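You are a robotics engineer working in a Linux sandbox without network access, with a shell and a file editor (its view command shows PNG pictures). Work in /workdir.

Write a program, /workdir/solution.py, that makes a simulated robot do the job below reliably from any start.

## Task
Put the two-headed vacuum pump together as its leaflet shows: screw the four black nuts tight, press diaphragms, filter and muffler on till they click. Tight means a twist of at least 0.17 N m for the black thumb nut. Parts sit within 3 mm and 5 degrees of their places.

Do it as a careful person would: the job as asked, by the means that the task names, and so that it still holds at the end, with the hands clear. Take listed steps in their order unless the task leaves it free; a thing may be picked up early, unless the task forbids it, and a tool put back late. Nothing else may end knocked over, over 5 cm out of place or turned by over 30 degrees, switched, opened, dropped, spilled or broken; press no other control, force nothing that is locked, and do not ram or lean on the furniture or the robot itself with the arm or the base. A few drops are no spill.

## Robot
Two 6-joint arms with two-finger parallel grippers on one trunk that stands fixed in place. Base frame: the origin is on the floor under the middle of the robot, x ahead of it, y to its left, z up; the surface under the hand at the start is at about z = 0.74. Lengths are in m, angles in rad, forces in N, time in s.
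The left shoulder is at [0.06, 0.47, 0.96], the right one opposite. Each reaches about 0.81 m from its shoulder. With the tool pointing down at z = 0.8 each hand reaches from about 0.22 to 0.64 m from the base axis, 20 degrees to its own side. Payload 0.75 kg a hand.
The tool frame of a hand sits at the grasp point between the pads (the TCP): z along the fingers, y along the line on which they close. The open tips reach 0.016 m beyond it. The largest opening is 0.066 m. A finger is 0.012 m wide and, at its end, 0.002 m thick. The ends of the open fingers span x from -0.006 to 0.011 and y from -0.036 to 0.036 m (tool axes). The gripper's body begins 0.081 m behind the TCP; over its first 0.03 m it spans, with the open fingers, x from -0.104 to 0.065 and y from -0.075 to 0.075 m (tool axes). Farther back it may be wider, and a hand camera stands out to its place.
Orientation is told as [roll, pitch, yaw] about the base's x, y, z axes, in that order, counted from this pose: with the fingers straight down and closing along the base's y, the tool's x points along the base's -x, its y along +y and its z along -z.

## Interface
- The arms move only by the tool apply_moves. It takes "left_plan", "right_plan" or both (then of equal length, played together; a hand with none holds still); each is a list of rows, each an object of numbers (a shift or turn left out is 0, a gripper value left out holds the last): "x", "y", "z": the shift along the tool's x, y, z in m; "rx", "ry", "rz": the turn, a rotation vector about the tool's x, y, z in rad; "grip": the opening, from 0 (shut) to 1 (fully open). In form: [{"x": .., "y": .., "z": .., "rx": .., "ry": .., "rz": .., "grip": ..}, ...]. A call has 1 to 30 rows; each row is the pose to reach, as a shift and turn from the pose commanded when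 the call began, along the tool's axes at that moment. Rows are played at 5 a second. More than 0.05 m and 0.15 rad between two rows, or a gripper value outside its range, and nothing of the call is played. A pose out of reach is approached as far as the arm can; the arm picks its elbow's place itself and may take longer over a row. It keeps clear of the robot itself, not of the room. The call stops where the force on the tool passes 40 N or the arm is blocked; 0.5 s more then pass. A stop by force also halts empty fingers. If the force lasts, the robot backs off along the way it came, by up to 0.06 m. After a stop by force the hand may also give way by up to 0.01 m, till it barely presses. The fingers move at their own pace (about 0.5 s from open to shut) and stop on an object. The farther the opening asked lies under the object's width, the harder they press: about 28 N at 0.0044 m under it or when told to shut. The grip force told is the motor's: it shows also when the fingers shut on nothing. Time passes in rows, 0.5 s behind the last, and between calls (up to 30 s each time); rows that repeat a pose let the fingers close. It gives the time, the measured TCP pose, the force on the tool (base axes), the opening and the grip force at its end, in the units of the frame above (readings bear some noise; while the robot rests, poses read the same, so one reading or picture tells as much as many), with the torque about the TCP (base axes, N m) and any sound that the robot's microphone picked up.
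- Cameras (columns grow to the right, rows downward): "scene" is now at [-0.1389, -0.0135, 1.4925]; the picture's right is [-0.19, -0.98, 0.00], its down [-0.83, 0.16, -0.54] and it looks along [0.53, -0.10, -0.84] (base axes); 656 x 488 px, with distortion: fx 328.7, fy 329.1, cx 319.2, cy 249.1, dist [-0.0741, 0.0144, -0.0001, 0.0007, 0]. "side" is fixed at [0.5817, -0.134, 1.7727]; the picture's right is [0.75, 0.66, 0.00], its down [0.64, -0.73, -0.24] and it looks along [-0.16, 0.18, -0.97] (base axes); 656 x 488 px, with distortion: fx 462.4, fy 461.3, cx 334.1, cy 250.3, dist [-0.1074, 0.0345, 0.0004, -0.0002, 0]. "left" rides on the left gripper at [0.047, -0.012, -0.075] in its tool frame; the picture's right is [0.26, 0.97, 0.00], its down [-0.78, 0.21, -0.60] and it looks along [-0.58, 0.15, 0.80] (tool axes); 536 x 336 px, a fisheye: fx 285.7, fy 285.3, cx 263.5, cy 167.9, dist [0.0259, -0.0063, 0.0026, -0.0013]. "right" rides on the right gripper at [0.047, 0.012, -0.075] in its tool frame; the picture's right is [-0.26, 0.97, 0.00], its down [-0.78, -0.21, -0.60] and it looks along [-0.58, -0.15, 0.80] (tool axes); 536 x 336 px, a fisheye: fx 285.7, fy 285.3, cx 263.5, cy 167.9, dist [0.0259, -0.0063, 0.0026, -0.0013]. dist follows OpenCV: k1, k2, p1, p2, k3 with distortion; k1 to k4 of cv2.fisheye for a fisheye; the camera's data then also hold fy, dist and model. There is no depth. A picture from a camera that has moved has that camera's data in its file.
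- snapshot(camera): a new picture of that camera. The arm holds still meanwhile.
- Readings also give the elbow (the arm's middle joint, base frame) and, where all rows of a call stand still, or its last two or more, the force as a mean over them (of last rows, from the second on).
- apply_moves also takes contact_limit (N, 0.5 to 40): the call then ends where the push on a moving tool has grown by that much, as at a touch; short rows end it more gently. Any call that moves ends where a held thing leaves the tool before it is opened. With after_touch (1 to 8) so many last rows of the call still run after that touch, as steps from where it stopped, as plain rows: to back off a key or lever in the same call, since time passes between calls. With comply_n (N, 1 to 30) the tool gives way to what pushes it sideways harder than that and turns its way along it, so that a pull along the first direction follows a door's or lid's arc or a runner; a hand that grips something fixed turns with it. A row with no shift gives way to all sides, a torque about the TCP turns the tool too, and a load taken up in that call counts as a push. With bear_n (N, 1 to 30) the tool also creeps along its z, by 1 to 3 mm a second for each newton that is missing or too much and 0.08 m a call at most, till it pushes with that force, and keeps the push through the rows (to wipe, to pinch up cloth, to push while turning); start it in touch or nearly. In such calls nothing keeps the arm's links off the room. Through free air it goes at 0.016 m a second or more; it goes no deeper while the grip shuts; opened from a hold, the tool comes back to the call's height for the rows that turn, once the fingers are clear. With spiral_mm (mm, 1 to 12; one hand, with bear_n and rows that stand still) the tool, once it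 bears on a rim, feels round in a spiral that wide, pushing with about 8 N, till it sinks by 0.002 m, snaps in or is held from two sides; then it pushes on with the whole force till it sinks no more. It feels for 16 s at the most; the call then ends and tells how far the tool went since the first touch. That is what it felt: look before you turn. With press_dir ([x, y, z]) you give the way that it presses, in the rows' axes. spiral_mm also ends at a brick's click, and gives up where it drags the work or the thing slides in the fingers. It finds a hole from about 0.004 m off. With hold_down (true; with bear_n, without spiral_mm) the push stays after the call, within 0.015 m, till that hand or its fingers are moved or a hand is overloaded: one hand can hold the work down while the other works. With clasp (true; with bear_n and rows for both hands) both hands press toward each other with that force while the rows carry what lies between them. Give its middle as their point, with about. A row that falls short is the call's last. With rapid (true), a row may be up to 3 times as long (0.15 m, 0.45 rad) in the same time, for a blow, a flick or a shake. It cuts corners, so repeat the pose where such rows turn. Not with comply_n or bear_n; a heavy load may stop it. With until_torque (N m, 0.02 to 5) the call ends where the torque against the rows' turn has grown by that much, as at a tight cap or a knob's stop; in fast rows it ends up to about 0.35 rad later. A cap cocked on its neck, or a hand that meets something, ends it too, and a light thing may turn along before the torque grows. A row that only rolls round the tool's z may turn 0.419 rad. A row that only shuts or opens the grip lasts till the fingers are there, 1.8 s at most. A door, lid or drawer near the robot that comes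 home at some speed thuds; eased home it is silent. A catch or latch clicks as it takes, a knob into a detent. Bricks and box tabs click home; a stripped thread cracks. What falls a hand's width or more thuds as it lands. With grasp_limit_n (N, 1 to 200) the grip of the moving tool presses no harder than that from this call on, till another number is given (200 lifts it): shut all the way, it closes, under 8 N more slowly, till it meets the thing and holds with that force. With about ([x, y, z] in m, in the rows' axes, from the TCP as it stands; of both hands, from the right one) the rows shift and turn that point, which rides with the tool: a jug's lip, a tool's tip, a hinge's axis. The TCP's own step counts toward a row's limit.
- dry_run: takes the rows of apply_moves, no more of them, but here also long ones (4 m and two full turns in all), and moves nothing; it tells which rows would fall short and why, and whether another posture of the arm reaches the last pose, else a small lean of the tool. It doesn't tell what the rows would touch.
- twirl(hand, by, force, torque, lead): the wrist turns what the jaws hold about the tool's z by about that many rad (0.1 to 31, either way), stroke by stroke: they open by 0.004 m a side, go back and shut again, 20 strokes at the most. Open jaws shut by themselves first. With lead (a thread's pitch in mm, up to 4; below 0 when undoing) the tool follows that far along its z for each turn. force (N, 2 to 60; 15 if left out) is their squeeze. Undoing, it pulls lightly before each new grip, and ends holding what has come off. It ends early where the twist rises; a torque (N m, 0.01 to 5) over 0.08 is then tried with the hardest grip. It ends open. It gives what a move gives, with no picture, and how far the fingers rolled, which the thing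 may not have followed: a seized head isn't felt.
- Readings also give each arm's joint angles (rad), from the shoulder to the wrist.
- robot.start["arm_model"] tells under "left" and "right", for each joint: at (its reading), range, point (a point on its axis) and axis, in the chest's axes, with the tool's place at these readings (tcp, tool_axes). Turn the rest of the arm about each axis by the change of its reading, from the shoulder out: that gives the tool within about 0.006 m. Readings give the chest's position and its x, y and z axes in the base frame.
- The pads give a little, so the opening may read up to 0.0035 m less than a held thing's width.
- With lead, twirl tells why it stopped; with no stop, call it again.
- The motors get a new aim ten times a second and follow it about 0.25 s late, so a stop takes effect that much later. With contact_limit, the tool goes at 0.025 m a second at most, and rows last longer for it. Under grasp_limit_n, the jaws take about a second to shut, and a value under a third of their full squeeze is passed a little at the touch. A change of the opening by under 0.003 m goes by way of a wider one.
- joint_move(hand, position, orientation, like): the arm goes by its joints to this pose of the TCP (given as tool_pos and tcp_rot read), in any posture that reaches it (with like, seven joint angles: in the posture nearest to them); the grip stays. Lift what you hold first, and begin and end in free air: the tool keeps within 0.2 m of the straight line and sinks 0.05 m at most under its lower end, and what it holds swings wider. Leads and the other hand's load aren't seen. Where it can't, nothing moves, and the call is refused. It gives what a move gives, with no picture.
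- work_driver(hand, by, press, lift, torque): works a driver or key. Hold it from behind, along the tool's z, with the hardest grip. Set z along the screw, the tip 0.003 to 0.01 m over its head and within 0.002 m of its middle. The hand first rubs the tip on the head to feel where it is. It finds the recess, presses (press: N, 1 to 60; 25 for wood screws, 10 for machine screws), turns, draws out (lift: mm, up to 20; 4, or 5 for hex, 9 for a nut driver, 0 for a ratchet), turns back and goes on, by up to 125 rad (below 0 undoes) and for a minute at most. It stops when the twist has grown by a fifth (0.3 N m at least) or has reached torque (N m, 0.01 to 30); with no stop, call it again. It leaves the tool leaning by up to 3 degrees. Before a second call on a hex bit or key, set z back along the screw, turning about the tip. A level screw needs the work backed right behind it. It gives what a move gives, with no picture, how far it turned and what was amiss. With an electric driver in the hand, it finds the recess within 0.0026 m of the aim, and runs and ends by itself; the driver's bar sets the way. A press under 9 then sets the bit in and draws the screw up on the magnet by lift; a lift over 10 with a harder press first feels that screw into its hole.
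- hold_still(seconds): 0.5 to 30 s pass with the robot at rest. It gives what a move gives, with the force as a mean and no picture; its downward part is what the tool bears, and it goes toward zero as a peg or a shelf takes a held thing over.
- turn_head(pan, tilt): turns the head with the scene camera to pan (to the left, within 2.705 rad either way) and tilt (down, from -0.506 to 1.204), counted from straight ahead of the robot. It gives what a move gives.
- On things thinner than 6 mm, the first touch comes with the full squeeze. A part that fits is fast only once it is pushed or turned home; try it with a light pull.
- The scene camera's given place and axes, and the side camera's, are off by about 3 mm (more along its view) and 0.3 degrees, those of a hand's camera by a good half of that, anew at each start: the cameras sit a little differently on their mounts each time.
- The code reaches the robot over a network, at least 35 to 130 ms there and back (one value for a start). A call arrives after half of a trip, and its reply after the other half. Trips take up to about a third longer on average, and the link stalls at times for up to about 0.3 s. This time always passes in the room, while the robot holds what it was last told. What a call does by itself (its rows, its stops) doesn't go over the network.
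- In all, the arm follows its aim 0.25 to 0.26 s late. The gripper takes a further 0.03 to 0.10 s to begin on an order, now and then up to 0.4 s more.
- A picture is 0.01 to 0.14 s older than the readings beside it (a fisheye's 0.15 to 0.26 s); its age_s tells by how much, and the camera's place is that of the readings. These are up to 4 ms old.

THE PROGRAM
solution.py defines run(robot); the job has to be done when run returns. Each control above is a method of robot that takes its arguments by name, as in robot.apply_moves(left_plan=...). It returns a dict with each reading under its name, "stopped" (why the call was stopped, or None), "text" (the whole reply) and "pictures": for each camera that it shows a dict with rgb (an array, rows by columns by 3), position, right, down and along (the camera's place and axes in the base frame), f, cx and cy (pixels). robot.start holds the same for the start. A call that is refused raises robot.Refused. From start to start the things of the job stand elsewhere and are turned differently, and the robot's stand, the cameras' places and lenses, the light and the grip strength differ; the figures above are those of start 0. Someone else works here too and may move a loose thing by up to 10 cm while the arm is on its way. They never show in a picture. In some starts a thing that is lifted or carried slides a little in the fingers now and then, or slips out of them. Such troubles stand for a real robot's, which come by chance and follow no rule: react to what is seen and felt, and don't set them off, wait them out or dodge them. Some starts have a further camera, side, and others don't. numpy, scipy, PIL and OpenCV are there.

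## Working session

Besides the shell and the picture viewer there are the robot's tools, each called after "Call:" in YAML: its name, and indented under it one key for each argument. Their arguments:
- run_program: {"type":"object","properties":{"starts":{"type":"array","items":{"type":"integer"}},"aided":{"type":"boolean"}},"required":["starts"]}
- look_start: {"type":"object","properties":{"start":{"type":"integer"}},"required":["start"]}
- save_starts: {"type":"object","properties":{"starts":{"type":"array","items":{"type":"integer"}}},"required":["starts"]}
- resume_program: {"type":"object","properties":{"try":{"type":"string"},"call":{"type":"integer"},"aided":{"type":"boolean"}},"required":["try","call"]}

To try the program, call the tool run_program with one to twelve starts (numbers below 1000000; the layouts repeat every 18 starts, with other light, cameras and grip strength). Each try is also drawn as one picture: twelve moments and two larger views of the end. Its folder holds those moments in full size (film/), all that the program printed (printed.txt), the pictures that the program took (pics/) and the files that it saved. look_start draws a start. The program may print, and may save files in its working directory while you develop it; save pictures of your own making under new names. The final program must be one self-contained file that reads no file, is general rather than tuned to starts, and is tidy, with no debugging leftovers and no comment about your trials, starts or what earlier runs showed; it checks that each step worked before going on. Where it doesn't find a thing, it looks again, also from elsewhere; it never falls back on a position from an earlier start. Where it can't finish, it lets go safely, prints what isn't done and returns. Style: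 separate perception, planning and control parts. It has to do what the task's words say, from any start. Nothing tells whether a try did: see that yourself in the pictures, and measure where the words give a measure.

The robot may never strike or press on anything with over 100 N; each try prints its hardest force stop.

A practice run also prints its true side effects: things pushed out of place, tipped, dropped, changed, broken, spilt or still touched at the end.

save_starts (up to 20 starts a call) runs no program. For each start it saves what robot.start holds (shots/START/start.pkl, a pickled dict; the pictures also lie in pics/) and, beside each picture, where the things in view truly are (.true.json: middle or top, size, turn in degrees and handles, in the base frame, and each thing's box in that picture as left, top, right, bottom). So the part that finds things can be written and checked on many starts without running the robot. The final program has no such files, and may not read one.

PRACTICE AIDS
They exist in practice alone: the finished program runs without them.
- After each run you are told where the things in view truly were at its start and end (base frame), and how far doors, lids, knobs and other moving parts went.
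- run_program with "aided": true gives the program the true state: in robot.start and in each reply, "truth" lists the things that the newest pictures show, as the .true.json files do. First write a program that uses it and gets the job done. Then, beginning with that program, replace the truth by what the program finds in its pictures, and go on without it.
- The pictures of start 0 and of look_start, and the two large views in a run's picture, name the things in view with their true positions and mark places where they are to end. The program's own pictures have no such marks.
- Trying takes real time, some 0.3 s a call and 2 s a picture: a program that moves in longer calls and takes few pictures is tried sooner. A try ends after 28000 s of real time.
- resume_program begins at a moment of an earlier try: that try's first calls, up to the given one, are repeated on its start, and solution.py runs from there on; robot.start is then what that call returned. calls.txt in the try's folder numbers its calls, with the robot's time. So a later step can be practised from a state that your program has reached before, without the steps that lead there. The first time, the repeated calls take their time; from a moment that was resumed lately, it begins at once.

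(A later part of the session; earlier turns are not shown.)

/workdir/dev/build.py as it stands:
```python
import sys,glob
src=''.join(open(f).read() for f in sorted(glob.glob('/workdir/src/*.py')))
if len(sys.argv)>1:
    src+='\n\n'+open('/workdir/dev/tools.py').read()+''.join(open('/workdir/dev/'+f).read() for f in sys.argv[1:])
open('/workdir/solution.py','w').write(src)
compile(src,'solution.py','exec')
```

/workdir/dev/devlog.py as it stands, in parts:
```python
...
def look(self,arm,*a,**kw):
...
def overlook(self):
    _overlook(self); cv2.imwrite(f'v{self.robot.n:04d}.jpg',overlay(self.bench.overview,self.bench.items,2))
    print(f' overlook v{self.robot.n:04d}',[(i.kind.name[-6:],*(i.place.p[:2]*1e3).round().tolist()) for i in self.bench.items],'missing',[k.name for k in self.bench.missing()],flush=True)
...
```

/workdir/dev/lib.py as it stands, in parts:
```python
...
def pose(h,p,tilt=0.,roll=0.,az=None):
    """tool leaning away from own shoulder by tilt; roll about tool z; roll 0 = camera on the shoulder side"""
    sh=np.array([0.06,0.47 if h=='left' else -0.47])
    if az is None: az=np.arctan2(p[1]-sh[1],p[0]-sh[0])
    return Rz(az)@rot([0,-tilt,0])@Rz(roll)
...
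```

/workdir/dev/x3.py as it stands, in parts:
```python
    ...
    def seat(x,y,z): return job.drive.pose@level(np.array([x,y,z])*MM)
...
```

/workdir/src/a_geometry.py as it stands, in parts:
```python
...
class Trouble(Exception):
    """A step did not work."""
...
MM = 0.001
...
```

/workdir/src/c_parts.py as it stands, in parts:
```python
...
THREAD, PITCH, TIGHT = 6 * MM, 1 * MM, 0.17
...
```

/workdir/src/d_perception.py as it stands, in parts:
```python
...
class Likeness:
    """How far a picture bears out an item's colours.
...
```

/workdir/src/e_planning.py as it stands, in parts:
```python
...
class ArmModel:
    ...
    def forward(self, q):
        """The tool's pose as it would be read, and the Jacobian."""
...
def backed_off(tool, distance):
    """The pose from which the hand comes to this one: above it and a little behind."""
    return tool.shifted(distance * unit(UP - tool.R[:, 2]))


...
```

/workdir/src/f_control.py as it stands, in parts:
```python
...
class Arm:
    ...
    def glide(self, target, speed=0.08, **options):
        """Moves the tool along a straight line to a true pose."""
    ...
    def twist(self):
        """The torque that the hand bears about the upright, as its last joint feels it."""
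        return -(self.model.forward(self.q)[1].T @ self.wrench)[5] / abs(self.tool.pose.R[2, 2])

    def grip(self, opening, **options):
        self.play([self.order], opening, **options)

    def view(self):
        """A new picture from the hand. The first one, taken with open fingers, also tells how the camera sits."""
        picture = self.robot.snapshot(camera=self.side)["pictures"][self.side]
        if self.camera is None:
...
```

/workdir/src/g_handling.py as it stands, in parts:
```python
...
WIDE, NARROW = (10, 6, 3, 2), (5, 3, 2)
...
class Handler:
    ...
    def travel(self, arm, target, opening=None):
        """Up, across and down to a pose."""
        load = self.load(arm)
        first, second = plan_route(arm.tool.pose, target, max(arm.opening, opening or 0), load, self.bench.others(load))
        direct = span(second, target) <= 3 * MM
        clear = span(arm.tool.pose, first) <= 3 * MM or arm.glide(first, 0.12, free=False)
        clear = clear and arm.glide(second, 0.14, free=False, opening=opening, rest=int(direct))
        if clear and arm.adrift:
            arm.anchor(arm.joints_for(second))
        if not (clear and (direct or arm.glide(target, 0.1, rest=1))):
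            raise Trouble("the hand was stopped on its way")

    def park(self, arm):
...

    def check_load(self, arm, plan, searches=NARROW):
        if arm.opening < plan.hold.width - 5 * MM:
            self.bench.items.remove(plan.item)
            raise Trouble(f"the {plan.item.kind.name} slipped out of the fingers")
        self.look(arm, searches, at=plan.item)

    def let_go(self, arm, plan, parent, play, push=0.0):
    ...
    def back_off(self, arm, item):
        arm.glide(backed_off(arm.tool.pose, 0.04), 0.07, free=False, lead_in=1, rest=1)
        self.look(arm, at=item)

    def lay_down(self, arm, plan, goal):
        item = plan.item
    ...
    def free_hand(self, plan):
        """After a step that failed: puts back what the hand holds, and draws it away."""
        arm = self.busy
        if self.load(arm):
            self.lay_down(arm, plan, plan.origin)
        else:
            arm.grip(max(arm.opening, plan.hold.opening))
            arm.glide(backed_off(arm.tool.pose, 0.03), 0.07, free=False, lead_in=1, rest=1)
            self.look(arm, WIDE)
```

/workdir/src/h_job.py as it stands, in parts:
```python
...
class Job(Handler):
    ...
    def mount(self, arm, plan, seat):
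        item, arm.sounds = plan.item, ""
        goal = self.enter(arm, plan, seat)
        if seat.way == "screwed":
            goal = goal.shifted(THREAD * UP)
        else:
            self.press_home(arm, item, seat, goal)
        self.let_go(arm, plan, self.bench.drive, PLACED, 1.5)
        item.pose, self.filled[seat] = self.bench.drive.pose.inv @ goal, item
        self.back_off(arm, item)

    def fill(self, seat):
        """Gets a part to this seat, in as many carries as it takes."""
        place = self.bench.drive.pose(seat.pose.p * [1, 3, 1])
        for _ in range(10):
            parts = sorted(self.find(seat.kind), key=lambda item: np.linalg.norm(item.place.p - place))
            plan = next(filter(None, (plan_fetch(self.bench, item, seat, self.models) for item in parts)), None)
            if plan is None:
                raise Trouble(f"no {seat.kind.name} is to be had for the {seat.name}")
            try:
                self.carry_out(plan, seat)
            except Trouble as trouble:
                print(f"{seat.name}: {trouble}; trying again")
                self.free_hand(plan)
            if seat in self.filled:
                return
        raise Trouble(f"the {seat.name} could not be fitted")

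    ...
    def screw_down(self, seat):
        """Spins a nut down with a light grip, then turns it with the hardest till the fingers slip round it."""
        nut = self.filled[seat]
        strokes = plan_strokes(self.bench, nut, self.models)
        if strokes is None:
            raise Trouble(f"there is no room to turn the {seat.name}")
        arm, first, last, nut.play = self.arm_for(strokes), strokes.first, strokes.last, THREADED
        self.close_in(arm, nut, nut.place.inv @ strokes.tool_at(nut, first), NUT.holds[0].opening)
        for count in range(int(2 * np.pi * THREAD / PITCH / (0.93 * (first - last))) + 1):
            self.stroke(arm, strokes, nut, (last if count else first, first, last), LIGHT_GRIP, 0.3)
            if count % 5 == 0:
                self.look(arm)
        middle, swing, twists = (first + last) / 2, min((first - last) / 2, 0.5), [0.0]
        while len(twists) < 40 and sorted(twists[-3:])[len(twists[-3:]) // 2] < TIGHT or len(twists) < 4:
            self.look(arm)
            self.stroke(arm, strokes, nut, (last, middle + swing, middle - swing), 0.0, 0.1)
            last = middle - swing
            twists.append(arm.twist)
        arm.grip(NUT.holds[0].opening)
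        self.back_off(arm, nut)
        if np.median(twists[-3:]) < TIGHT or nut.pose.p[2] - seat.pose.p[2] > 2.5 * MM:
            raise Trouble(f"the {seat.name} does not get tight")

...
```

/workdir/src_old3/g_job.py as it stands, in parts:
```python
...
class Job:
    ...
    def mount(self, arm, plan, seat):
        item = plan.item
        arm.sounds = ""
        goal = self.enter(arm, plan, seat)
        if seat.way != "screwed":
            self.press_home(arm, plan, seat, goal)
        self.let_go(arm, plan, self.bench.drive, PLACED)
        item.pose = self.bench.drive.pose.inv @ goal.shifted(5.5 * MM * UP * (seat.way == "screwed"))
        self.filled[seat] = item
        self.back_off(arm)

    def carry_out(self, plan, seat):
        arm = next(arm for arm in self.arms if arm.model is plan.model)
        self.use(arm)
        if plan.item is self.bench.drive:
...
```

```bash
cd /workdir; grep -E "CHECKPOINT|grip \[" runs/014_start1/printed.txt | cut -c1-230 | awk 'NR>1' | grep -n -E "CHECKPOINT|plat|head" | head -90
```

```text
14:== CHECKPOINT 64 t74.9 cpu11 right diaphragm: pump diaphragm from [ 653. -145.] R cost 8 tilt 32 hold 0 to [544. -98. 802.]
34:== CHECKPOINT 135 t150.4 cpu16 right valve plate: valve plate from [ 538. -213.] R cost 2 tilt 12 hold 0 to [544. -98. 806.]
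35: look v0147 t163.6 r jump [ 0.1  0.  -0.2  0.   0.   0. ] driv100:0.6 plat307:0.9 | grip [ 4.7 -0.1 19. ] at [  -4.5 -186.8   14.1    0.1   -0.1   19.8] TRUE [  -4. -186.   14.] yaw 20 tilt 0
36: look v0151 t168.6 r jump [ 0.1  0.8  0.9 -0.1  0.1 -0.1] plat307:0.9 diap54:0.6 | grip [ 4.6 -0.1 19. ] at [  1.1 -68.  112.7  -0.1  -0.2   0.3] TRUE [  0. -67. 112.] yaw 0 tilt 0
37: look v0153 t170.1 r jump [-0.3  0.2 -0.2  0.  -0.1 -0. ] plat307:0.9 diap62:0.5 | grip [ 4.6 -0.1 19. ] at [ -1.3 -68.8 102.1  -0.    0.   -0. ] TRUE [ -2. -68. 101.] yaw 0 tilt 0
38: look v0157 t174.0 r jump [ 0.1  0.   0.2 -0.  -0.  -0. ] plat307:0.9 diap43:0.4 | grip [ 4.6 -0.1 19. ] at [  1.2 -69.6  92.6   0.1   0.    0. ] TRUE [  0. -69.  92.] yaw 0 tilt 0
39:== CHECKPOINT 162 t179.4 cpu21 left valve plate: valve plate from [536. 127.] L cost 23 tilt 8 hold 2 to [400. 220. 740.]
40: look v0175 t198.5 l jump [ 0.3  0.  -0.2 -0.  -0.  -0. ] driv71:0.4 plat175:1.0 | grip [  3.3 -18.8  18.5] at [ -9.  157.6  11.3   0.1  -0.1 178.3] TRUE [ -9. 156.  11.] yaw -2 tilt 0
41: look v0179 t202.6 l jump [-0.2  0.3  0.1 -0.  -0.   0.1] driv26:0.6 plat175:1.0 | grip [  3.3 -18.7  18.5] at [-145.9  246.8   14.    -0.2   -0.4 -179.7] TRUE [-146.  246.   13.] yaw 1 tilt 0
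42:== CHECKPOINT 184 t207.8 cpu22 left valve plate: valve plate from [402. 218.] L cost 7 tilt 24 hold 0 to [544.  43. 806.]
43: look v0196 t218.4 l jump [-0.1 -0.   0.1 -0.  -0.  -0. ] plat304:1.0 | grip [ 8.6  0.2 19.9] at [-142.5  242.9   14.2    0.1   -0.4 -179.9] TRUE [-143.  244.   13.] yaw 0 tilt 0
44: look v0200 t223.9 l jump [-0.6 -0.7  0.4 -0.1  0.  -0.1] plat304:0.7 | grip [ 8.6  0.2 19.9] at [  -2.    69.4  110.6   -0.5   -0.2 -179.9] TRUE [ -2.  69. 109.] yaw 0 tilt 1
45: look v0202 t225.4 l jump [-0.1 -0.3  0.8 -0.  -0.1  0.1] plat304:0.7 | grip [ 8.6  0.2 19.9] at [  -0.3   70.7  103.3   -0.5    0.  -179.8] TRUE [  0.  72. 101.] yaw 0 tilt 1
46: look v0204 t227.6 l jump [-0.3  0.1 -0.6  0.1 -0.1  0. ] driv133:0.7 plat294:0.7 | grip [ 8.6  0.2 20. ] at [  -2.3   70.9   86.6   -0.4    0.3 -179.9] TRUE [-2. 71. 85.] yaw 0 tilt 1
47:== CHECKPOINT 209 t232.8 cpu28 red head: red pump head from [540. 234.] L cost 9 tilt 8 hold 0 to [325.   0. 740.]
48: look v0220 t247.0 l jump [-0.1 -0.  -0.1  0.   0.  -0. ] head304:0.8 | grip [ 4.   0.2 18.3] at [ -7.1 262.6   9.5   0.2   0.8   8.2] TRUE [ -7. 262.   8.] yaw 8 tilt 1
49: look v0224 t252.6 l jump [-0.4  0.8 -0.3  0.1  0.   0.2] driv241:0.6 head304:0.9 | grip [ 4.   0.2 18.3] at [-219.5   28.2   12.8   -0.     0.1    0.4] TRUE [-219.   28.   13.] yaw 0 tilt 0
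50:== CHECKPOINT 229 t257.7 cpu29 red head: red pump head from [326.  -2.] R cost 2 tilt 12 hold 0 to [544. -98. 816.]
51: look v0242 t274.8 r jump [-0.1 -0.1 -0.2  0.   0.1 -0. ] driv317:0.7 head295:0.9 | grip [ 5.4 -0.1 18.7] at [-219.9   23.4    9.9   -0.8    0.3   -0. ] TRUE [-220.   23.    9.] yaw 0 tilt 1
52: look v0246 t280.2 r jump [ 0.2  0.2  0.6 -0.1 -0.  -0. ] driv136:0.7 head295:0.8 | grip [ 5.5 -0.2 18.9] at [  0.6 -70.3 110.6  -0.3   0.3   0.3] TRUE [  0. -70. 110.] yaw 1 tilt 0
53: look v0248 t281.8 r jump [ 0.2  0.1  0.6  0.  -0.1  0. ] driv132:0.5 head295:0.7 | grip [ 5.5 -0.1 18.9] at [  0.5 -70.  103.    0.    0.2   0.4] TRUE [ -1. -70. 102.] yaw 1 tilt 0
54: look v0250 t283.8 r jump [-0.1 -0.3 -0.2 -0.  -0.  -0. ] driv106:0.7 head295:0.8 | grip [ 5.5 -0.1 18.9] at [ -0.3 -71.   92.7   0.   -0.1   0.3] TRUE [ -1. -70.  92.] yaw 1 tilt 0
55:== CHECKPOINT 255 t288.6 cpu38 blue head: blue pump head from [ 513. -314.] R cost 13 tilt 8 hold 0 to [325.   0. 740.]
56: look v0267 t308.9 r jump [-0.  0. -0.  0.  0.  0.] head307:0.8 | grip [ 4.9 -0.1 19.5] at [ -31.8 -283.8   13.6   -0.1    0.4  -13.7] 
57: look v0271 t315.7 r jump [-0.1 -0.3 -0.4 -0.1 -0.   0. ] driv71:0.7 head307:0.8 | grip [ 4.9 -0.1 19.4] at [-221.9   25.6   11.3   -0.4    0.6   50.3] TRUE [-222.   25.   10.] yaw 51 tilt 1
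58:== CHECKPOINT 276 t320.8 cpu40 blue head: blue pump head from [323.  -1.] L cost 7 tilt 24 hold 0 to [544.  43. 816.]
59: look v0289 t338.9 l jump [-0.  -0.2 -0.2 -0.   0.  -0. ] head299:0.9 | grip [ 5.5  0.3 18.2] at [-222.7   27.7    8.6    0.6   -0.    50.8] TRUE [-223.   27.    8.] yaw 51 tilt 0
60: look v0293 t345.2 l jump [-0.5 -0.2  1.  -0.1  0.1  0.1] head299:0.1 | grip [ 5.5  0.3 18.2] at [ -1.5  70.4 111.8  -0.    0.5   0.2] TRUE [ -1.  70. 101.] yaw 0 tilt 1
61: look v0295 t346.9 l jump [-0.1  0.3 -0.1  0.  -0.  -0. ] head299:0.2 | grip [ 5.5  0.3 18.2] at [ -0.6  71.1 101.1   0.5   0.5  -0.1] TRUE [ 0. 70. 91.] yaw 0 tilt 2
62: look v0300 t351.5 l jump [-0.1  0.1 -0.2  0.   0.   0. ] plat59:0.6 head301:0.2 | grip [ 5.5  0.3 18.2] at [-1.2 70.9 90.1 -0.2  0.2  0.2] TRUE [ 0. 70. 81.] yaw 0 tilt 1
63:== CHECKPOINT 305 t356.4 cpu42 far left nut: black thumb nut from [444. 152.] L cost 6 tilt 28 hold 0 to [585.  42. 828.]
65: look v0320 t375.7 l jump [ 0.1 -0.6  0.9  0.1 -0.  -0. ] plat62:0.6 plat29:0.4 nut58:0.8 | grip [ 9.1  0.3 21. ] at [ 38.7  68.9 112.5   0.3   0.2  60.1] TRUE [ 39.  68. 111.] yaw 45 tilt 1
66: look v0322 t377.2 l jump [ 0.   0.1 -0.3 -0.  -0.  -0. ] plat69:0.6 plat37:0.4 nut58:0.9 | grip [ 9.4  0.2 20.6] at [ 38.9  71.5 102.8   0.3   0.1  60.2] TRUE [ 39.  71. 101.] yaw 45 tilt 1
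67: look v0326 t381.1 l jump [ 0.  -0.1  0.1 -0.  -0.   0. ] plat37:0.4 nut58:0.8 | grip [ 9.5  0.1 20.5] at [40.2 70.3 99.9  1.1  0.3 60. ] TRUE [40. 69. 99.] yaw 44 tilt 1
68: look v0328 t382.6 l jump [-0.1 -0.1 -0.4  0.  -0.  -0. ] plat63:0.6 plat27:0.4 nut59:0.8 | grip [ 9.6  0.1 20.4] at [ 39.7  70.2 110.9   0.3   0.   59.9] TRUE [ 40.  69. 109.] yaw 44 tilt 1
69: look v0330 t384.2 l jump [ 0.1  0.   0.2 -0.  -0.   0. ] plat67:0.6 plat35:0.4 nut59:0.8 | grip [ 9.7  0.1 20.2] at [ 39.6  71.5 103.    0.3   0.   60.1] TRUE [ 40.  71. 102.] yaw 44 tilt 1
70: look v0333 t387.1 l jump [-0.2  0.   0.1  0.   0.  -0. ] plat67:0.6 plat36:0.4 nut59:0.8 | grip [ 9.8  0.1 20.1] at [ 39.6  70.6 100.    0.4   0.   60.1] TRUE [40. 70. 99.] yaw 44 tilt 1
71: look v0335 t388.9 l jump [-0.  -0.1 -0.3  0.  -0.   0. ] plat63:0.6 plat28:0.4 nut57:0.8 | grip [10.1  0.1 19.9] at [ 40.   71.4 110.2   1.9   0.6  60. ] TRUE [ 41.  70. 109.] yaw 43 tilt 1
72: look v0337 t390.5 l jump [-0.   0.2  0.1 -0.   0.1 -0. ] plat65:0.6 plat28:0.4 nut57:0.8 | grip [10.2 -0.  19.6] at [ 40.2  70.3 107.8  -0.   -0.1  60.1] TRUE [ 41.  69. 106.] yaw 43 tilt 2
73: look v0342 t395.3 l jump [ 0.1 -0.1  0.3 -0.  -0.   0. ] plat31:0.4 nut57:0.8 | grip [10.4  0.  19.4] at [ 42.5  68.6 101.5  -0.5  -0.3  60.1] TRUE [ 43.  68. 100.] yaw 43 tilt 2
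74: look v0344 t396.9 l jump [-0.1  0.  -0.4  0.1 -0.   0. ] driv147:0.7 plat59:0.6 nut57:0.8 | grip [10.4 -0.  19.3] at [ 40.3  69.7 111.2  -0.4  -0.1  60.2] TRUE [ 41.  69. 109.] yaw 43 tilt 2
75: look v0346 t398.5 l jump [ 0.1 -0.   0.3  0.   0.   0. ] driv139:0.7 plat64:0.6 plat28:0.4 nut57:0.8 | grip [10.5 -0.  19.2] at [ 40.6  70.  106.6  -0.3  -0.2  60.1] TRUE [ 41.  69. 104.] yaw 43 tilt 2
76: look v0351 t403.4 l jump [-0.  -0.1  0.2 -0.   0.  -0. ] plat32:0.4 nut57:0.8 | grip [10.5 -0.  19.2] at [ 40.8  68.  101.6  -0.8  -0.2  60.1] TRUE [42. 67. 99.] yaw 43 tilt 3
77: look v0353 t405.2 l jump [-0.1  0.  -0.3  0.1  0.   0. ] driv144:0.7 plat63:0.7 plat27:0.3 nut57:0.8 | grip [10.5 -0.  19.1] at [ 39.8  70.1 109.5  -0.1   0.   60. ] TRUE [ 41.  69. 107.] yaw 43 tilt 2
78: look v0355 t406.5 l jump [ 0.2 -0.2  0.6 -0.1 -0.   0. ] plat64:0.7 plat32:0.4 nut57:0.8 | grip [10.6 -0.  19. ] at [ 40.5  69.9 102.8  -0.1   0.1  60. ] TRUE [ 41.  69. 100.] yaw 43 tilt 2
79: look v0358 t409.4 l jump [-0.3  0.2 -0.3  0.1  0.  -0. ] plat63:0.7 plat31:0.4 nut57:0.8 | grip [10.6 -0.1 19. ] at [ 42.   69.4 101.6  -0.8  -0.3  60.1] TRUE [43. 68. 99.] yaw 43 tilt 3
80: look v0360 t411.2 l jump [ 0.  -0.1 -0.3 -0.  -0.   0.1] driv146:0.7 plat61:0.7 nut57:0.8 | grip [10.6 -0.  18.9] at [ 40.4  70.2 111.4  -0.4  -0.2  59.9] TRUE [ 42.  69. 109.] yaw 43 tilt 3
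81: look v0362 t412.8 l jump [ 0.1 -0.   0.2  0.  -0.   0. ] driv145:0.6 plat61:0.7 nut59:0.8 | grip [10.7 -0.  18.9] at [ 42.3  68.4 108.4  -0.8  -0.3  59.8] TRUE [ 43.  67. 106.] yaw 43 tilt 3
82: look v0367 t417.6 l jump [-0.1 -0.   0.2 -0.  -0.  -0. ] plat31:0.4 nut57:0.8 | grip [10.6 -0.  18.9] at [ 41.6  68.  101.7  -0.7  -0.3  60. ] TRUE [43. 67. 99.] yaw 43 tilt 3
83: look v0369 t419.4 l jump [ 0.1 -0.1 -0.2 -0.   0.   0. ] driv143:0.7 plat55:0.7 nut57:0.8 | grip [10.6 -0.  18.9] at [ 40.   69.6 113.   -0.2  -0.2  60. ] TRUE [ 41.  68. 111.] yaw 43 tilt 2
84: look v0371 t421.0 l jump [ 0.1  0.   0.3  0.   0.  -0. ] plat31:0.4 nut57:0.8 | grip [10.6 -0.  18.9] at [ 39.9  69.4 104.   -0.2  -0.1  59.9] TRUE [ 41.  68. 102.] yaw 43 tilt 2
85: look v0375 t424.9 l jump [-0.1 -0.  -0.1  0.  -0.  -0. ] driv135:0.7 plat29:0.4 nut57:0.8 | grip [10.6 -0.  19. ] at [ 43.5  68.4 101.8  -0.9  -0.3  60.1] TRUE [45. 67. 99.] yaw 43 tilt 3
86: look v0377 t426.5 l jump [-0.1  0.1 -0.2  0.   0.  -0. ] plat54:0.6 plat26:0.4 nut57:0.8 | grip [10.6 -0.  19. ] at [ 40.   71.4 110.    0.2  -0.   60.1] TRUE [ 41.  70. 108.] yaw 43 tilt 2
87: look v0379 t428.0 l jump [ 0.1  0.   0.3 -0.1 -0.   0. ] plat34:0.4 nut57:0.8 | grip [10.6 -0.  18.9] at [ 39.6  71.7 102.7   0.5   0.2  60.2] TRUE [ 41.  70. 101.] yaw 43 tilt 2
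88: look v0384 t432.9 l jump [-0.1  0.2  0.2  0.1  0.1 -0. ] plat65:0.6 plat36:0.5 nut56:0.9 | grip [10.8  0.  18.9] at [38.9 71.  99.7  2.5  0.7 60.1] TRUE [40. 70. 98.] yaw 42 tilt 2
89: look v0386 t434.4 l jump [-0.  -0.2  0.2 -0.  -0.   0. ] driv137:0.6 plat51:0.5 nut56:0.9 | grip [11.   0.1 18.7] at [ 40.1  69.9 112.4  -0.4   0.2  60.3] TRUE [ 41.  69. 110.] yaw 41 tilt 2
90: look v0388 t436.0 l jump [-0.   0.1 -0.1  0.  -0.1 -0. ] driv134:0.6 plat63:0.6 plat32:0.5 nut58:0.8 | grip [11.1  0.  18.5] at [ 39.2  71.7 103.8   0.1   0.1  60.2] TRUE [ 40.  70. 102.] yaw 41 tilt 2
91: look v0393 t441.0 l jump [-0.   0.1  0.  -0.   0.  -0. ] driv131:0.6 plat31:0.4 nut56:0.8 | grip [11.   0.  18.6] at [ 42.1  70.5 101.7  -0.7  -0.2  59.9] TRUE [43. 69. 99.] yaw 41 tilt 3
92: look v0395 t442.8 l jump [-0.1 -0.  -0.3  0.   0.   0. ] driv139:0.6 plat53:0.5 nut58:0.9 | grip [11.1  0.  18.6] at [ 39.8  69.6 111.3  -0.5  -0.3  59.9] TRUE [ 41.  68. 109.] yaw 41 tilt 2
93: look v0397 t444.3 l jump [ 0.2 -0.   0.8 -0.  -0.   0. ] driv135:0.7 plat62:0.6 plat30:0.4 nut58:0.9 | grip [11.1 -0.  18.5] at [ 40.1  70.7 104.5   0.2   0.2  60.1] TRUE [ 41.  69. 102.] yaw 41 tilt 2
94: look v0401 t448.2 l jump [-0.2  0.1 -0.6  0.   0.  -0. ] plat31:0.4 nut58:0.9 | grip [11.1 -0.  18.5] at [ 41.   66.3 101.6  -0.9  -0.4  59.7] TRUE [42. 65. 99.] yaw 41 tilt 3
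```

```bash
cd /workdir; python3 - <<'EOF'
def sub(f,a,b,n=1):
    s=open(f).read(); assert s.count(a)>=1,(f,a); open(f,'w').write(s.replace(a,b,n))
F='src/f_control.py'
sub(F,'''        """The torque that the hand bears about the upright, as its last joint feels it."""
        return -(self.model.forward(self.q)[1].T @ self.wrench)[5] / abs(self.tool.pose.R[2, 2])
''','''        """The torque that the hand bears about the upright, as its last joint feels it."""
        axis = self.reading.R[:, 2]
        return self.wrench[3:] @ axis / axis[2]

    @property
    def empty(self):
        """Whether fingers that were told to shut have lost what they held."""
        return self.opening < 4 * MM or "left the tool" in (self.stopped or "")
''')
G='src/g_handling.py'
sub(G,'''        if not (clear and (direct or arm.glide(target, 0.1, rest=1))):
            raise''','''        if not (clear and (direct or arm.glide(target, 0.1, rest=1))):
            self.check_grip(arm)
            raise''')
sub(G,'''    def check_load(self, arm, plan, searches=NARROW):
        if arm.opening < plan.hold.width - 5 * MM:
            self.bench.items.remove(plan.item)
            raise Trouble(f"the {plan.item.kind.name} slipped out of the fingers")
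        self.look(arm, searches, at=plan.item)
''','''    def check_grip(self, arm):
        load = self.load(arm)
        if load and arm.empty:
            self.bench.items.remove(load)
            raise Trouble(f"the {load.kind.name} slipped out of the fingers")

    def check_load(self, arm, plan, searches=NARROW):
        self.check_grip(arm)
        self.look(arm, searches, at=plan.item)
''')
sub(G,'''        self.look(arm, at=item)

    def lay_down''','''        return self.look(arm, at=item)

    def lay_down''')
sub(G,'''        arm = self.busy
        if self.load(arm):
            self.lay_down(arm, plan, plan.origin)
        else:
            arm.grip(max(arm.opening, plan.hold.opening))
            arm.glide(backed_off(arm.tool.pose, 0.03), 0.07, free=False, lead_in=1, rest=1)
            self.look(arm, WIDE)
''','''        arm = self.busy
        for _ in range(3):
            try:
                if self.load(arm):
                    return self.lay_down(arm, plan, plan.origin)
                arm.grip(max(arm.opening, plan.hold.opening))
                return self.back_off(arm, None)
            except Trouble as trouble:
                print(f"While letting go: {trouble}.")
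        raise Trouble("the hand cannot be freed")
''')
H='src/h_job.py'
sub(H,'''                self.free_hand(plan)
            if seat in self.filled:''','''                self.free_hand(plan)
                self.overlook()
            if seat in self.filled:''')
sub(H,'''        item.pose, self.filled[seat] = self.bench.drive.pose.inv @ goal, item
        self.back_off(arm, item)
''','''        item.pose = self.bench.drive.pose.inv @ goal
        like = Likeness(self.back_off(arm, item), item, self.bench.items)
        if not arm.clicked and item.support < 0.5 and like.seen > 0.3 and like.inside < 0.45:
            self.bench.items.remove(item)
            raise Trouble(f"the {seat.name} fell off")
        self.filled[seat] = item
''')
sub(H,'''        middle, swing, twists = (first + last) / 2, min((first - last) / 2, 0.5), [0.0]
        while len(twists) < 40 and sorted(twists[-3:])[len(twists[-3:]) // 2] < TIGHT or len(twists) < 4:
''','''        middle, swing, twists = (first + last) / 2, min((first - last) / 2, 0.5), [0.0, 0.0, 0.0]
        while len(twists) < 30 and np.median(twists[-3:]) < TIGHT:
''')
EOF
python3 dev/build.py devlog.py
```

```text
(no output)
```

Call:
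run_program:
  starts: [6,1]
  aided: true

```text
start 6: the program ran to its end; ended at 442 s after 298 calls; force stops 0; side effects: none; picture: runs/021_start6/film.png
truly, at the start (base frame, m): valve plate middle [0.561, 0.147, 0.745], turned -93.0 degrees; blue pump head middle [0.494, -0.296, 0.752], turned -113.0 degrees; valve plate middle [0.581, -0.201, 0.745], turned -89.0 degrees; red pump head middle [0.511, 0.237, 0.752], turned -106.0 degrees; link pipe middle [0.431, -0.01, 0.753], turned -87.0 degrees; pump diaphragm middle [0.607, 0.218, 0.747], turned -90.0 degrees; black thumb nut middle [0.381, 0.047, 0.747], turned -78.0 degrees; black thumb nut middle [0.366, 0.115, 0.747], turned -63.0 degrees; pump diaphragm middle [0.668, -0.195, 0.747], turned -90.0 degrees; black thumb nut middle [0.378, -0.032, 0.747], turned -110.0 degrees; black thumb nut middle [0.368, -0.106, 0.747], turned -96.0 degrees; inlet filter middle [0.608, -0.277, 0.76], turned -99.0 degrees; exhaust muffler middle [0.669, 0.203, 0.755], turned -59.0 degrees; pump drive middle [0.54, -0.025, 0.79], turned -90.0 degrees
truly, at the end (base frame, m): valve plate middle [0.556, 0.049, 0.811], turned -96.0 degrees; blue pump head middle [0.473, -0.001, 0.757], turned -162.0 degrees; valve plate middle [0.542, -0.09, 0.811], turned -96.0 degrees; red pump head middle [0.542, -0.091, 0.828], turned -96.0 degrees; link pipe middle [0.412, -0.014, 0.753], turned -72.0 degrees; pump diaphragm middle [0.556, 0.048, 0.808], turned -93.0 degrees; black thumb nut middle [0.373, 0.048, 0.747], turned -86.0 degrees; black thumb nut middle [0.366, 0.115, 0.747], turned -63.0 degrees; pump diaphragm middle [0.542, -0.091, 0.808], turned -90.0 degrees; black thumb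 nut middle [0.378, -0.032, 0.747], turned -110.0 degrees; black thumb nut middle [0.368, -0.106, 0.747], turned -96.0 degrees; inlet filter middle [0.608, -0.277, 0.76], turned -99.0 degrees; exhaust muffler middle [0.669, 0.203, 0.755], turned -59.0 degrees; ejector silencer middle [0.43, -0.575, 0.754], turned -90.0 degrees; cup stem middle [0.56, -0.445, 0.769], turned 90.0 degrees; cup stem middle [0.56, -0.485, 0.769], turned 90.0 degrees
  9.]
    press c268 7 [24.6 75.5 96. ] F [-9.  7.  9.]
    feel_round c269 0.0015 [24.6 76.  95.6] F [ 5. -3. 14.]
 look v0271 t383.0 l jump [-0.3 -0.5  0.5 -0.1  0.2  0.1] driv183:0.3 plat40:0.1 plat71:0.2 head225:0.1 head186:0.4 | grip  at [ 0.  70.2 76.   0.   0.   0.1] TRUE [-20.  74.  76.] yaw 9 tilt 22 h60
PUSH_ON -> False
PUSH_ON blue head [-0.03  0.    0.  ]
 look v0273 t386.7 l jump [ 0.   0.2  0.  -0.   0.  -0.1] driv45:0.2 plat81:0.1 head300:0.1 | grip  at [ 0.  70.2 76.   0.   0.   0.1] TRUE [-20.  74.  76.] yaw 9 tilt 22 h60
    press c275 4 [-37.4  59.7  95. ] F [-10.   4.   6.]
    feel_round c276 0.0015 [-39.3  59.4  92.7] F [  9. -18.  11.]
    press c277 7 [-43.2  58.6  88. ] F [-6.  1.  9.]
 look v0279 t400.6 l jump [-0.1 -0.4 -0.1  0.   0.1 -0.2] driv160:0.3 plat91:0.1 head345:0.1 pipe80:0.5 | grip  at [ 0.  70.2 76.   0.   0.   0.1] TRUE [-77.  12.   0.] yaw -66 tilt 6 h34
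PUSH_ON -> True
PUSH_ON blue head [0.03 0.   0.  ]
 look v0281 t404.4 l jump [-0.4 -0.8  0.1 -0.2  0.2 -0. ] driv179:0.3 plat42:0.0 plat71:0.2 head215:0.1 head185:0.4 | grip  at [ 0.  70.2 76.   0.   0.   0.1] TRUE [-77.  12.   0.] yaw -66 tilt 6 h34
    press c283 4 [18.7 76.6 76. ] F [-14.  14.   2.]
 look v0285 t410.4 l jump [-0.5  0.   0.8 -0.1  0.3  0.1] driv253:0.4 plat55:0.1 plat76:0.3 head230:0.1 head184:0.5 | grip  at [ 0.  70.2 76.   0.   0.   0.1] TRUE [-77.  12.   0.] yaw -66 tilt 6 h34
PUSH_ON -> True
PUSH_ON blue head [-0.03  0.    0.  ]
 look v0287 t414.1 l jump [-0.5  0.2  0.1  0.   0.  -0.1] driv45:0.4 plat79:0.1 head298:0.1 pipe82:0.5 | grip  at [ 0.  70.2 76.   0.   0.   0.1] TRUE [-77.  12.   0.] yaw -66 tilt 6 h34
    press c289 4 [-24.3  70.6  92.6] F [-13.   9.   6.]
    feel_round c290 0.0015 [-25.3  70.6  92.2] F [ 17. -16.  13.]
    press c291 7 [-25.3  70.5  92.1] F [  9. -10.  14.]
    feel_round c292 0.0015 [-24.9  70.3  91.4] F [ 22. -22.  15.]
 look v0294 t434.2 l jump [-0.1  0.  -0.2 -0.   0.   0. ] driv47:0.5 plat67:0.1 head282:0.1 pipe76:0.5 | grip  at [ 0.  70.2 76.   0.   0.   0.1] TRUE [-78.  12.   0.] yaw -66 tilt 6 h34
PUSH_ON -> False
Stopped: the blue head does not sit.
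 look v0297 t437.4 l jump [-0.  -0.4  0.  -0.2  0.  -0. ] driv231:0.3 plat54:0.4 head188:0.1 head181:0.4 pipe62:0.6 | grip  at [ 0.  70.2 76.   0.   0.   0.1] TRUE [-78.  12.   0.] yaw -66 tilt 6 h34
Not done: blue head, far left nut, near left nut, far right nut, near right nut, link pipe, inlet filter, exhaust muffler.
END calls 298 t 442.2 cpu 34.095396412

start 1: the program ran to its end; ended at 1280 s after 717 calls; force stops 0; side effects: none; picture: runs/021_start1/film.png
truly, at the start (base frame, m): valve plate middle [0.532, 0.132, 0.745], turned -92.0 degrees; blue pump head middle [0.51, -0.309, 0.752], turned -103.0 degrees; valve plate middle [0.535, -0.211, 0.745], turned -70.0 degrees; red pump head middle [0.534, 0.237, 0.752], turned -82.0 degrees; link pipe middle [0.405, -0.034, 0.753], turned -84.0 degrees; pump diaphragm middle [0.668, 0.112, 0.747], turned -74.0 degrees; black thumb nut middle [0.366, 0.068, 0.747], turned -98.0 degrees; black thumb nut middle [0.439, 0.155, 0.747], turned -99.0 degrees; pump diaphragm middle [0.65, -0.146, 0.747], turned -109.0 degrees; black thumb nut middle [0.353, -0.056, 0.747], turned -96.0 degrees; black thumb nut middle [0.325, -0.123, 0.747], turned -89.0 degrees; inlet filter middle [0.616, -0.333, 0.76], turned -118.0 degrees; exhaust muffler middle [0.625, 0.212, 0.755], turned -84.0 degrees; pump drive middle [0.54, -0.025, 0.79], turned -90.0 degrees
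truly, at the end (base frame, m): valve plate middle [0.538, 0.045, 0.811], turned 90.0 degrees; blue pump head middle [0.539, 0.044, 0.828], turned -90.0 degrees; valve plate middle [0.537, -0.094, 0.811], turned -90.0 degrees; red pump head middle [0.536, -0.095, 0.828], turned -90.0 degrees; link pipe middle [0.537, -0.026, 0.841], turned -91.0 degrees; pump diaphragm middle [0.538, 0.045, 0.808], turned -110.0 degrees; black thumb nut middle [0.498, 0.046, 0.835], turned -129.0 degrees; black thumb nut middle [0.578, 0.045, 0.835], turned -82.0 degrees; pump diaphragm middle [0.537, -0.095, 0.808], turned -76.0 degrees; black thumb nut middle [0.497, -0.094, 0.835], turned -140.0 degrees; black thumb nut middle [0.577, -0.095, 0.835], turned -98.0 degrees; inlet filter middle [0.539, 0.06, 0.851], turned -124.0 degrees; exhaust muffler middle [0.536, -0.111, 0.847], turned -127.0 degrees; ejector silencer middle [0.43, -0.575, 0.754], turned -90.0 degrees; cup stem middle [0.56, -0.445, 0.769], turned 90.0 degrees; cup stem middle [0.56, -0.485, 0.769], turned 90.0 degrees
 t1206.0 r jump [-0.1 -0.1 -0.2 -0.   0.1 -0. ] pipe111:0.7 filt153:0.7 | grip  at [  0.4  85.7  91.8   0.4  -0.4 120.1] TRUE [ 1. 85. 91.] yaw -34 tilt 0 h40
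== CHECKPOINT 670 t1206.0 cpu122 wall1894 secure inlet filter
== CHECKPOINT 670 t1206.0 cpu126 wall1897 exhaust muffler: exhaust muffler from [630. 208.] L cost 7 tilt 12 hold 0 to [340.   0. 740.]
 look v0673 t1218.5 l jump [ 0.9  0.5 -0.3  0.2 -0.1  0.1] 
 look v0675 t1220.1 l jump [0.3 0.2 0.  0.1 0.  0.1] driv28:0.7
 look v0679 t1223.3 l jump [ 0.1 -0.  -0.2 -0.   0.   0. ] 
 look v0682 t1225.8 l jump [-0.1 -0.2  0.2 -0.1  0.  -0. ] muff53:0.8 | grip [ 7.9  0.1 30.3] at [ 84.5 237.4  16.5  -0.3  -0.1   8.3] TRUE [ 87. 236.  16.] yaw 6 tilt 0 h31
 look v0686 t1231.7 l jump [-0.3 -0.4 -0.4  0.   0.1 -0.1] driv94:0.6 muff52:0.8 | grip [ 8.   0.2 30.1] at [-203.7   26.3   13.5    0.2    0.4  -23.7] TRUE [-202.   27.   13.] yaw -26 tilt 1 h31
    press c688 0.0 [-202.9   25.1    0.3] F [-1.  3.  8.]
 look v0691 t1237.5 l jump [-0.2 -0.3 -0.4 -0.   0.  -0.1] driv150:0.6
== CHECKPOINT 691 t1237.5 cpu129 wall1925 exhaust muffler: exhaust muffler from [340.  -1.] R cost 0 tilt 8 hold 0 to [ 542. -114.  830.]
 look v0695 t1249.1 r jump [ 0.2  0.2 -0.2  0.  -0.1  0.1] 
 look v0697 t1250.7 r jump [ 0.2  0.  -0.3 -0.  -0.1  0. ] 
 look v0699 t1252.0 r jump [ 0.1 -0.1  0.  -0.1 -0.  -0. ] driv33:0.7
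 look v0702 t1254.5 r jump [-0.1  0.  -0.2  0.   0.1 -0. ] muff52:0.8 | grip [ 6.2 -0.1 29. ] at [-201.1   23.8   13.6    0.     0.3  -24. ] TRUE [-201.   26.   13.] yaw -25 tilt 0 h31
 look v0705 t1259.0 r jump [ 0.2  0.4 -0.1 -0.   0.  -0.2] head171:0.5 muff55:0.5 nut62:0.7 | grip [ 6.2 -0.1 28.9] at [ -2.1 -86.2 116.5  -0.1   0.4 -36.5] TRUE [ -3. -85. 116.] yaw -38 tilt 0 h31
 look v0707 t1261.1 r jump [-0.2 -0.1  0.6  0.1 -0.  -0. ] muff53:0.6 | grip [ 6.3 -0.2 28.7] at [  0.1 -87.5 106.3   0.2  -0.  -36.3] TRUE [ -1. -87. 105.] yaw -38 tilt 0 h31
    settle c708 True [  0.3 -86.2 103.4] F [5. 3. 5.]
    press c710 3 [ -1.2 -86.7  99.6] F [-18. -13.   3.]
   ! call 711 t=1271.8 None ['heard: snap']
    feel_round c711 0.0015 [ -1.4 -87.4  91.8] F [-9. -8.  2.]
    press c712 1.5 [ -1.3 -87.4  91.8] F [6. 2. 7.]
 look v0715 t1275.8 r jump [-0.1  0.  -0.5 -0.  -0.1  0.1] head179:0.5 muff89:0.5 | grip  at [ -0.1 -86.2  90.3  -0.   -0.1 -36. ] TRUE [ -2. -86.  91.] yaw -37 tilt 0 h31
== CHECKPOINT 715 t1275.8 cpu131 wall1966 secure exhaust muffler
The pump is put together.
END calls 717 t 1280.3 cpu 130.873157391
```

```bash
cd /workdir; sed -n '/secure red head/,$p' runs/021_start6/printed.txt | cut -c1-240 | head -60; echo; grep -E "CHECKPOINT|\!|again" runs/021_start6/printed.txt | cut -c1-160
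```

```text
== CHECKPOINT 185 t233.2 cpu21 wall336 secure red head
== CHECKPOINT 185 t233.2 cpu26 wall340 blue head: blue pump head from [ 496. -295.] R cost 15 tilt 8 hold 0 to [325.   0. 740.]
 look v0188 t242.4 r jump [ 0.2 -0.  -0.   0.   0.2  0. ] 
 look v0190 t243.9 r jump [ 0.1  0.  -0.5 -0.1 -0.1 -0. ] 
 look v0193 t246.3 r jump [ 0.1  0.1 -0.1 -0.   0.   0. ] 
 look v0198 t251.3 r jump [-0. -0. -0. -0.  0. -0.] head291:0.8 | grip [ 4.9 -0.1 18.5] at [ -47.2 -273.4   13.2   -0.4    0.4  -22.8] 
 look v0202 t258.1 r jump [ 0.3 -0.   0.3 -0.1 -0.1  0.1] head291:0.8 | grip [ 4.9 -0.1 18.5] at [-216.6   22.9   12.8   -0.3    0.2   50. ] TRUE [-215.   24.   12.] yaw 50 tilt 0 h26
    press c204 0.0 [-216.2   23.2    0.3] F [ -8. -12.   5.]
 look v0207 t263.4 r jump [-0.6  0.1 -0.1  0.1  0.  -0. ] plat39:0.7 nut52:0.4
== CHECKPOINT 207 t263.4 cpu27 wall377 blue head: blue pump head from [324.   1.] L cost 9 tilt 24 hold 0 to [541.  48. 816.]
 look v0212 t274.5 l jump [-0.  -1.   1.4 -0.1 -0.1 -0. ] 
 look v0214 t276.3 l jump [ 0.1 -0.2 -0.  -0.1  0.  -0. ] 
 look v0217 t278.7 l jump [-0.1  0.1 -0.  -0.   0.1  0. ] 
 look v0220 t281.7 l jump [0. 0. 0. 0. 0. 0.] head291:0.9 | grip [ 6.   0.  18.4] at [-217.5   25.4    8.1    0.3   -0.1   50. ] TRUE [-216.   26.    8.] yaw 50 tilt 0 h25
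 look v0223 t287.1 l jump [-0.3 -0.7  0.2  0.  -0.  -0.2] driv98:0.4 plat46:0.3 head286:0.8 head92:0.3 | grip [ 7.1  0.1 20.8] at [ -2.5  69.8 110.1   0.4   0.8   0.4] TRUE [-17.  65. 109.] yaw 6 tilt 1 h27
 look v0225 t288.7 l jump [ 0.  -0.2  0.2  0.  -0.  -0. ] driv91:0.3 plat51:0.3 head288:0.9 head70:0.2 | grip [ 7.1  0.1 20.8] at [ -1.3  69.8 100.3   0.3   0.5   0.2] TRUE [-16.  65.  99.] yaw 6 tilt 1 h26
    settle c228 False [ -1.   70.6 101.2] F [-4.  5. -9.]
    press c230 3 [ -0.6  71.1 100.2] F [ 1. -2. -5.]
    feel_round c231 0.0015 [ -2.5  69.7 101.4] F [ 12. -13.  -1.]
    feel_round c232 0.003 [ -3.4  70.3 100.8] F [ 3. -4. -1.]
    press c233 0 [ -2.6  70.1 101.1] F [ 7. -8. -3.]
 look v0235 t309.8 l jump [ 0.  -0.2  0.2  0.  -0.  -0. ] driv94:0.4 plat47:0.3 head288:0.8 head87:0.3 | grip [ 7.1  0.1 20.8] at [ -0.6  71.  105.5   0.4   0.6  -0.1] TRUE [-15.  66. 104.] yaw 6 tilt 1 h27
 look v0237 t311.2 l jump [ 0.  -0.1  0.1 -0.  -0.   0. ] driv91:0.3 plat49:0.2 head287:0.9 head79:0.2 | grip [ 7.1  0.1 20.8] at [ -0.7  70.1 100.7   0.1   0.2   0.3] TRUE [-15.  66.  99.] yaw 6 tilt 0 h26
    settle c240 False [ -0.5  71.3 100.9] F [ 17. -19.  -6.]
    press c242 3 [ -0.1  70.5 100.8] F [ 23. -24.   1.]
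    feel_round c243 0.0015 [ -3.6  70.4 102.3] F [-9.  9. -3.]
    feel_round c244 0.003 [ -2.8  70.  100.2] F [ 14. -17.   3.]
    press c245 0 [ -3.   71.  100.2] F [-6.  6. -5.]
 look v0247 t332.4 l jump [-0.  -0.2  0.3 -0.  -0.  -0. ] driv97:0.4 plat47:0.3 head288:0.9 head89:0.3 | grip [ 7.2  0.1 20.7] at [ -0.6  71.4 105.3   0.1   0.7  -0.1] TRUE [-15.  67. 104.] yaw 6 tilt 1 h26
 look v0249 t333.8 l jump [ 0.1 -0.1  0.2  0.  -0.1  0. ] driv90:0.4 plat49:0.3 head288:0.9 head87:0.3 | grip [ 7.2  0.1 20.7] at [ -0.7  70.9 102.    0.1   0.3   0.2] TRUE [-15.  67. 100.] yaw 6 tilt 1 h26
    settle c251 True [ -0.3  70.7 103.2] F [ 10. -11.  -6.]
    press c253 3 [ 0.9 70.8 99.1] F [-12.  14.   5.]
    feel_round c254 0.0015 [ 0.6 71.3 94. ] F [ 10. -10.   8.]
    press c257 6 [ 4.3 69.6 91.4] F [ 7. -6. 14.]
    feel_round c258 0.0015 [ 2.4 71.9 91.8] F [-6.  8.  8.]
    press c259 1.5 [ 2.2 72.2 91.9] F [ 5. -6.  6.]
 look v0262 t359.9 l jump [-0.5  0.2  0.5 -0.  -0.  -0.1] driv88:0.4 plat37:0.3 head242:0.2 head124:0.5 | grip  at [ 0.  70.2 76.   0.   0.   0.1] TRUE [-12.  67.  76.] yaw 7 tilt 19 h56
== CHECKPOINT 262 t359.9 cpu30 wall518 secure blue head
PUSH_ON blue head [0.03 0.   0.  ]
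 look v0264 t362.9 l jump [-0.3 -0.7  0.2 -0.1  0.2 -0.1] driv178:0.3 plat43:0.1 plat73:0.3 head233:0.3 head184:0.4 | grip  at [ 0.  70.2 76.   0.   0.   0.1] TRUE [-12.  67.  76.] yaw 7 tilt 19 h56
    press c266 4 [24.6 72.6 97. ] F [ 9. -8. 11.]
    feel_round c267 0.0015 [24.2 75.6 96.3] F [-3.  1.  9.]
    press c268 7 [24.6 75.5 96. ] F [-9.  7.  9.]
    feel_round c269 0.0015 [24.6 76.  95.6] F [ 5. -3. 14.]
 look v0271 t383.0 l jump [-0.3 -0.5  0.5 -0.1  0.2  0.1] driv183:0.3 plat40:0.1 plat71:0.2 head225:0.1 head186:0.4 | grip  at [ 0.  70.2 76.   0.   0.   0.1] TRUE [-20.  74.  76.] yaw 9 tilt 22 h60
PUSH_ON -> False
PUSH_ON blue head [-0.03  0.    0.  ]
 look v0273 t386.7 l jump [ 0.   0.2  0.  -0.   0.  -0.1] driv45:0.2 plat81:0.1 head300:0.1 | grip  at [ 0.  70.2 76.   0.   0.   0.1] TRUE [-20.  74.  76.] yaw 9 tilt 22 h60
    press c275 4 [-37.4  59.7  95. ] F [-10.   4.   6.]
    feel_round c276 0.0015 [-39.3  59.4  92.7] F [  9. -18.  11.]
    press c277 7 [-43.2  58.6  88. ] F [-6.  1.  9.]
 look v0279 t400.6 l jump [-0.1 -0.4 -0.1  0.   0.1 -0.2] driv160:0.3 plat91:0.1 head345:0.1 pipe80:0.5 | grip  at [ 0.  70.2 76.   0.   0.   0.1] TRUE [-77.  12.   0.] yaw -66 tilt 6 h34
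PUSH_ON -> True
PUSH_ON blue head [0.03 0.   0.  ]
 look v0281 t404.4 l jump [-0.4 -0.8  0.1 -0.2  0.2 -0. ] driv179:0.3 plat42:0.0 plat71:0.2 head215:0.1 head185:0.4 | grip  at [ 0.  70.2 76.   0.   0.   0.1] TRUE [-77.  12.   0.] yaw -66 tilt 6 h34
    press c283 4 [18.7 76.6 76. ] F [-14.  14.   2.]
 look v0285 t410.4 l jump [-0.5  0.   0.8 -0.1  0.3  0.1] driv253:0.4 plat55:0.1 plat76:0.3 head230:0.1 head184:0.5 | grip  at [ 0.  70.2 76.   0.   0.   0.1] TRUE [-77.  12.   0.] yaw -66 tilt 6 h34
PUSH_ON -> True
PUSH_ON blue head [-0.03  0.    0.  ]
 look v0287 t414.1 l jump [-0.5  0.2  0.1  0.   0.  -0.1] driv45:0.4 plat79:0.1 head298:0.1 pipe82:0.5 | grip  at [ 0.  70.2 76.   0.   0.   0.1] TRUE [-77.  12.   0.] yaw -66 tilt 6 h34

== CHECKPOINT 7 t8.6 cpu5 wall12 left diaphragm: pump diaphragm from [604. 220.] L cost 5 tilt 20 hold 0 to [541.  48. 802.]
   ! call 34 t=45.9 None ['heard: snap']
== CHECKPOINT 38 t49.6 cpu7 wall73 secure left diaphragm
== CHECKPOINT 38 t49.6 cpu8 wall74 right diaphragm: pump diaphragm from [ 669. -191.] R cost 7 tilt 28 hold 0 to [540. -92. 802.]
right diaphragm: the pump diaphragm is no longer where it was; trying again
== CHECKPOINT 55 t77.4 cpu12 wall107 right diaphragm: pump diaphragm from [ 658. -269.] R cost 4 tilt 16 hold 0 to [541. -92. 802.]
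   ! call 76 t=102.7 None ['heard: snap']
== CHECKPOINT 80 t106.4 cpu13 wall150 secure right diaphragm
== CHECKPOINT 80 t106.4 cpu13 wall150 right valve plate: valve plate from [ 581. -198.] R cost 2 tilt 16 hold 0 to [540. -92. 806.]
== CHECKPOINT 105 t132.7 cpu14 wall189 secure right valve plate
== CHECKPOINT 105 t132.7 cpu14 wall189 left valve plate: valve plate from [561. 150.] L cost 5 tilt 28 hold 0 to [540.  48. 806.]
== CHECKPOINT 133 t166.6 cpu16 wall238 secure left valve plate
== CHECKPOINT 133 t166.6 cpu19 wall241 red head: red pump head from [510. 240.] L cost 12 tilt 8 hold 0 to [310.   0. 740.]
== CHECKPOINT 157 t197.2 cpu20 wall279 red head: red pump head from [310.  -0.] R cost 4 tilt 12 hold 0 to [540. -93. 816.]
== CHECKPOINT 185 t233.2 cpu21 wall336 secure red head
== CHECKPOINT 185 t233.2 cpu26 wall340 blue head: blue pump head from [ 496. -295.] R cost 15 tilt 8 hold 0 to [325.   0. 740.]
== CHECKPOINT 207 t263.4 cpu27 wall377 blue head: blue pump head from [324.   1.] L cost 9 tilt 24 hold 0 to [541.  48. 816.]
== CHECKPOINT 262 t359.9 cpu30 wall518 secure blue headgrep: warning: stray \ before !
```

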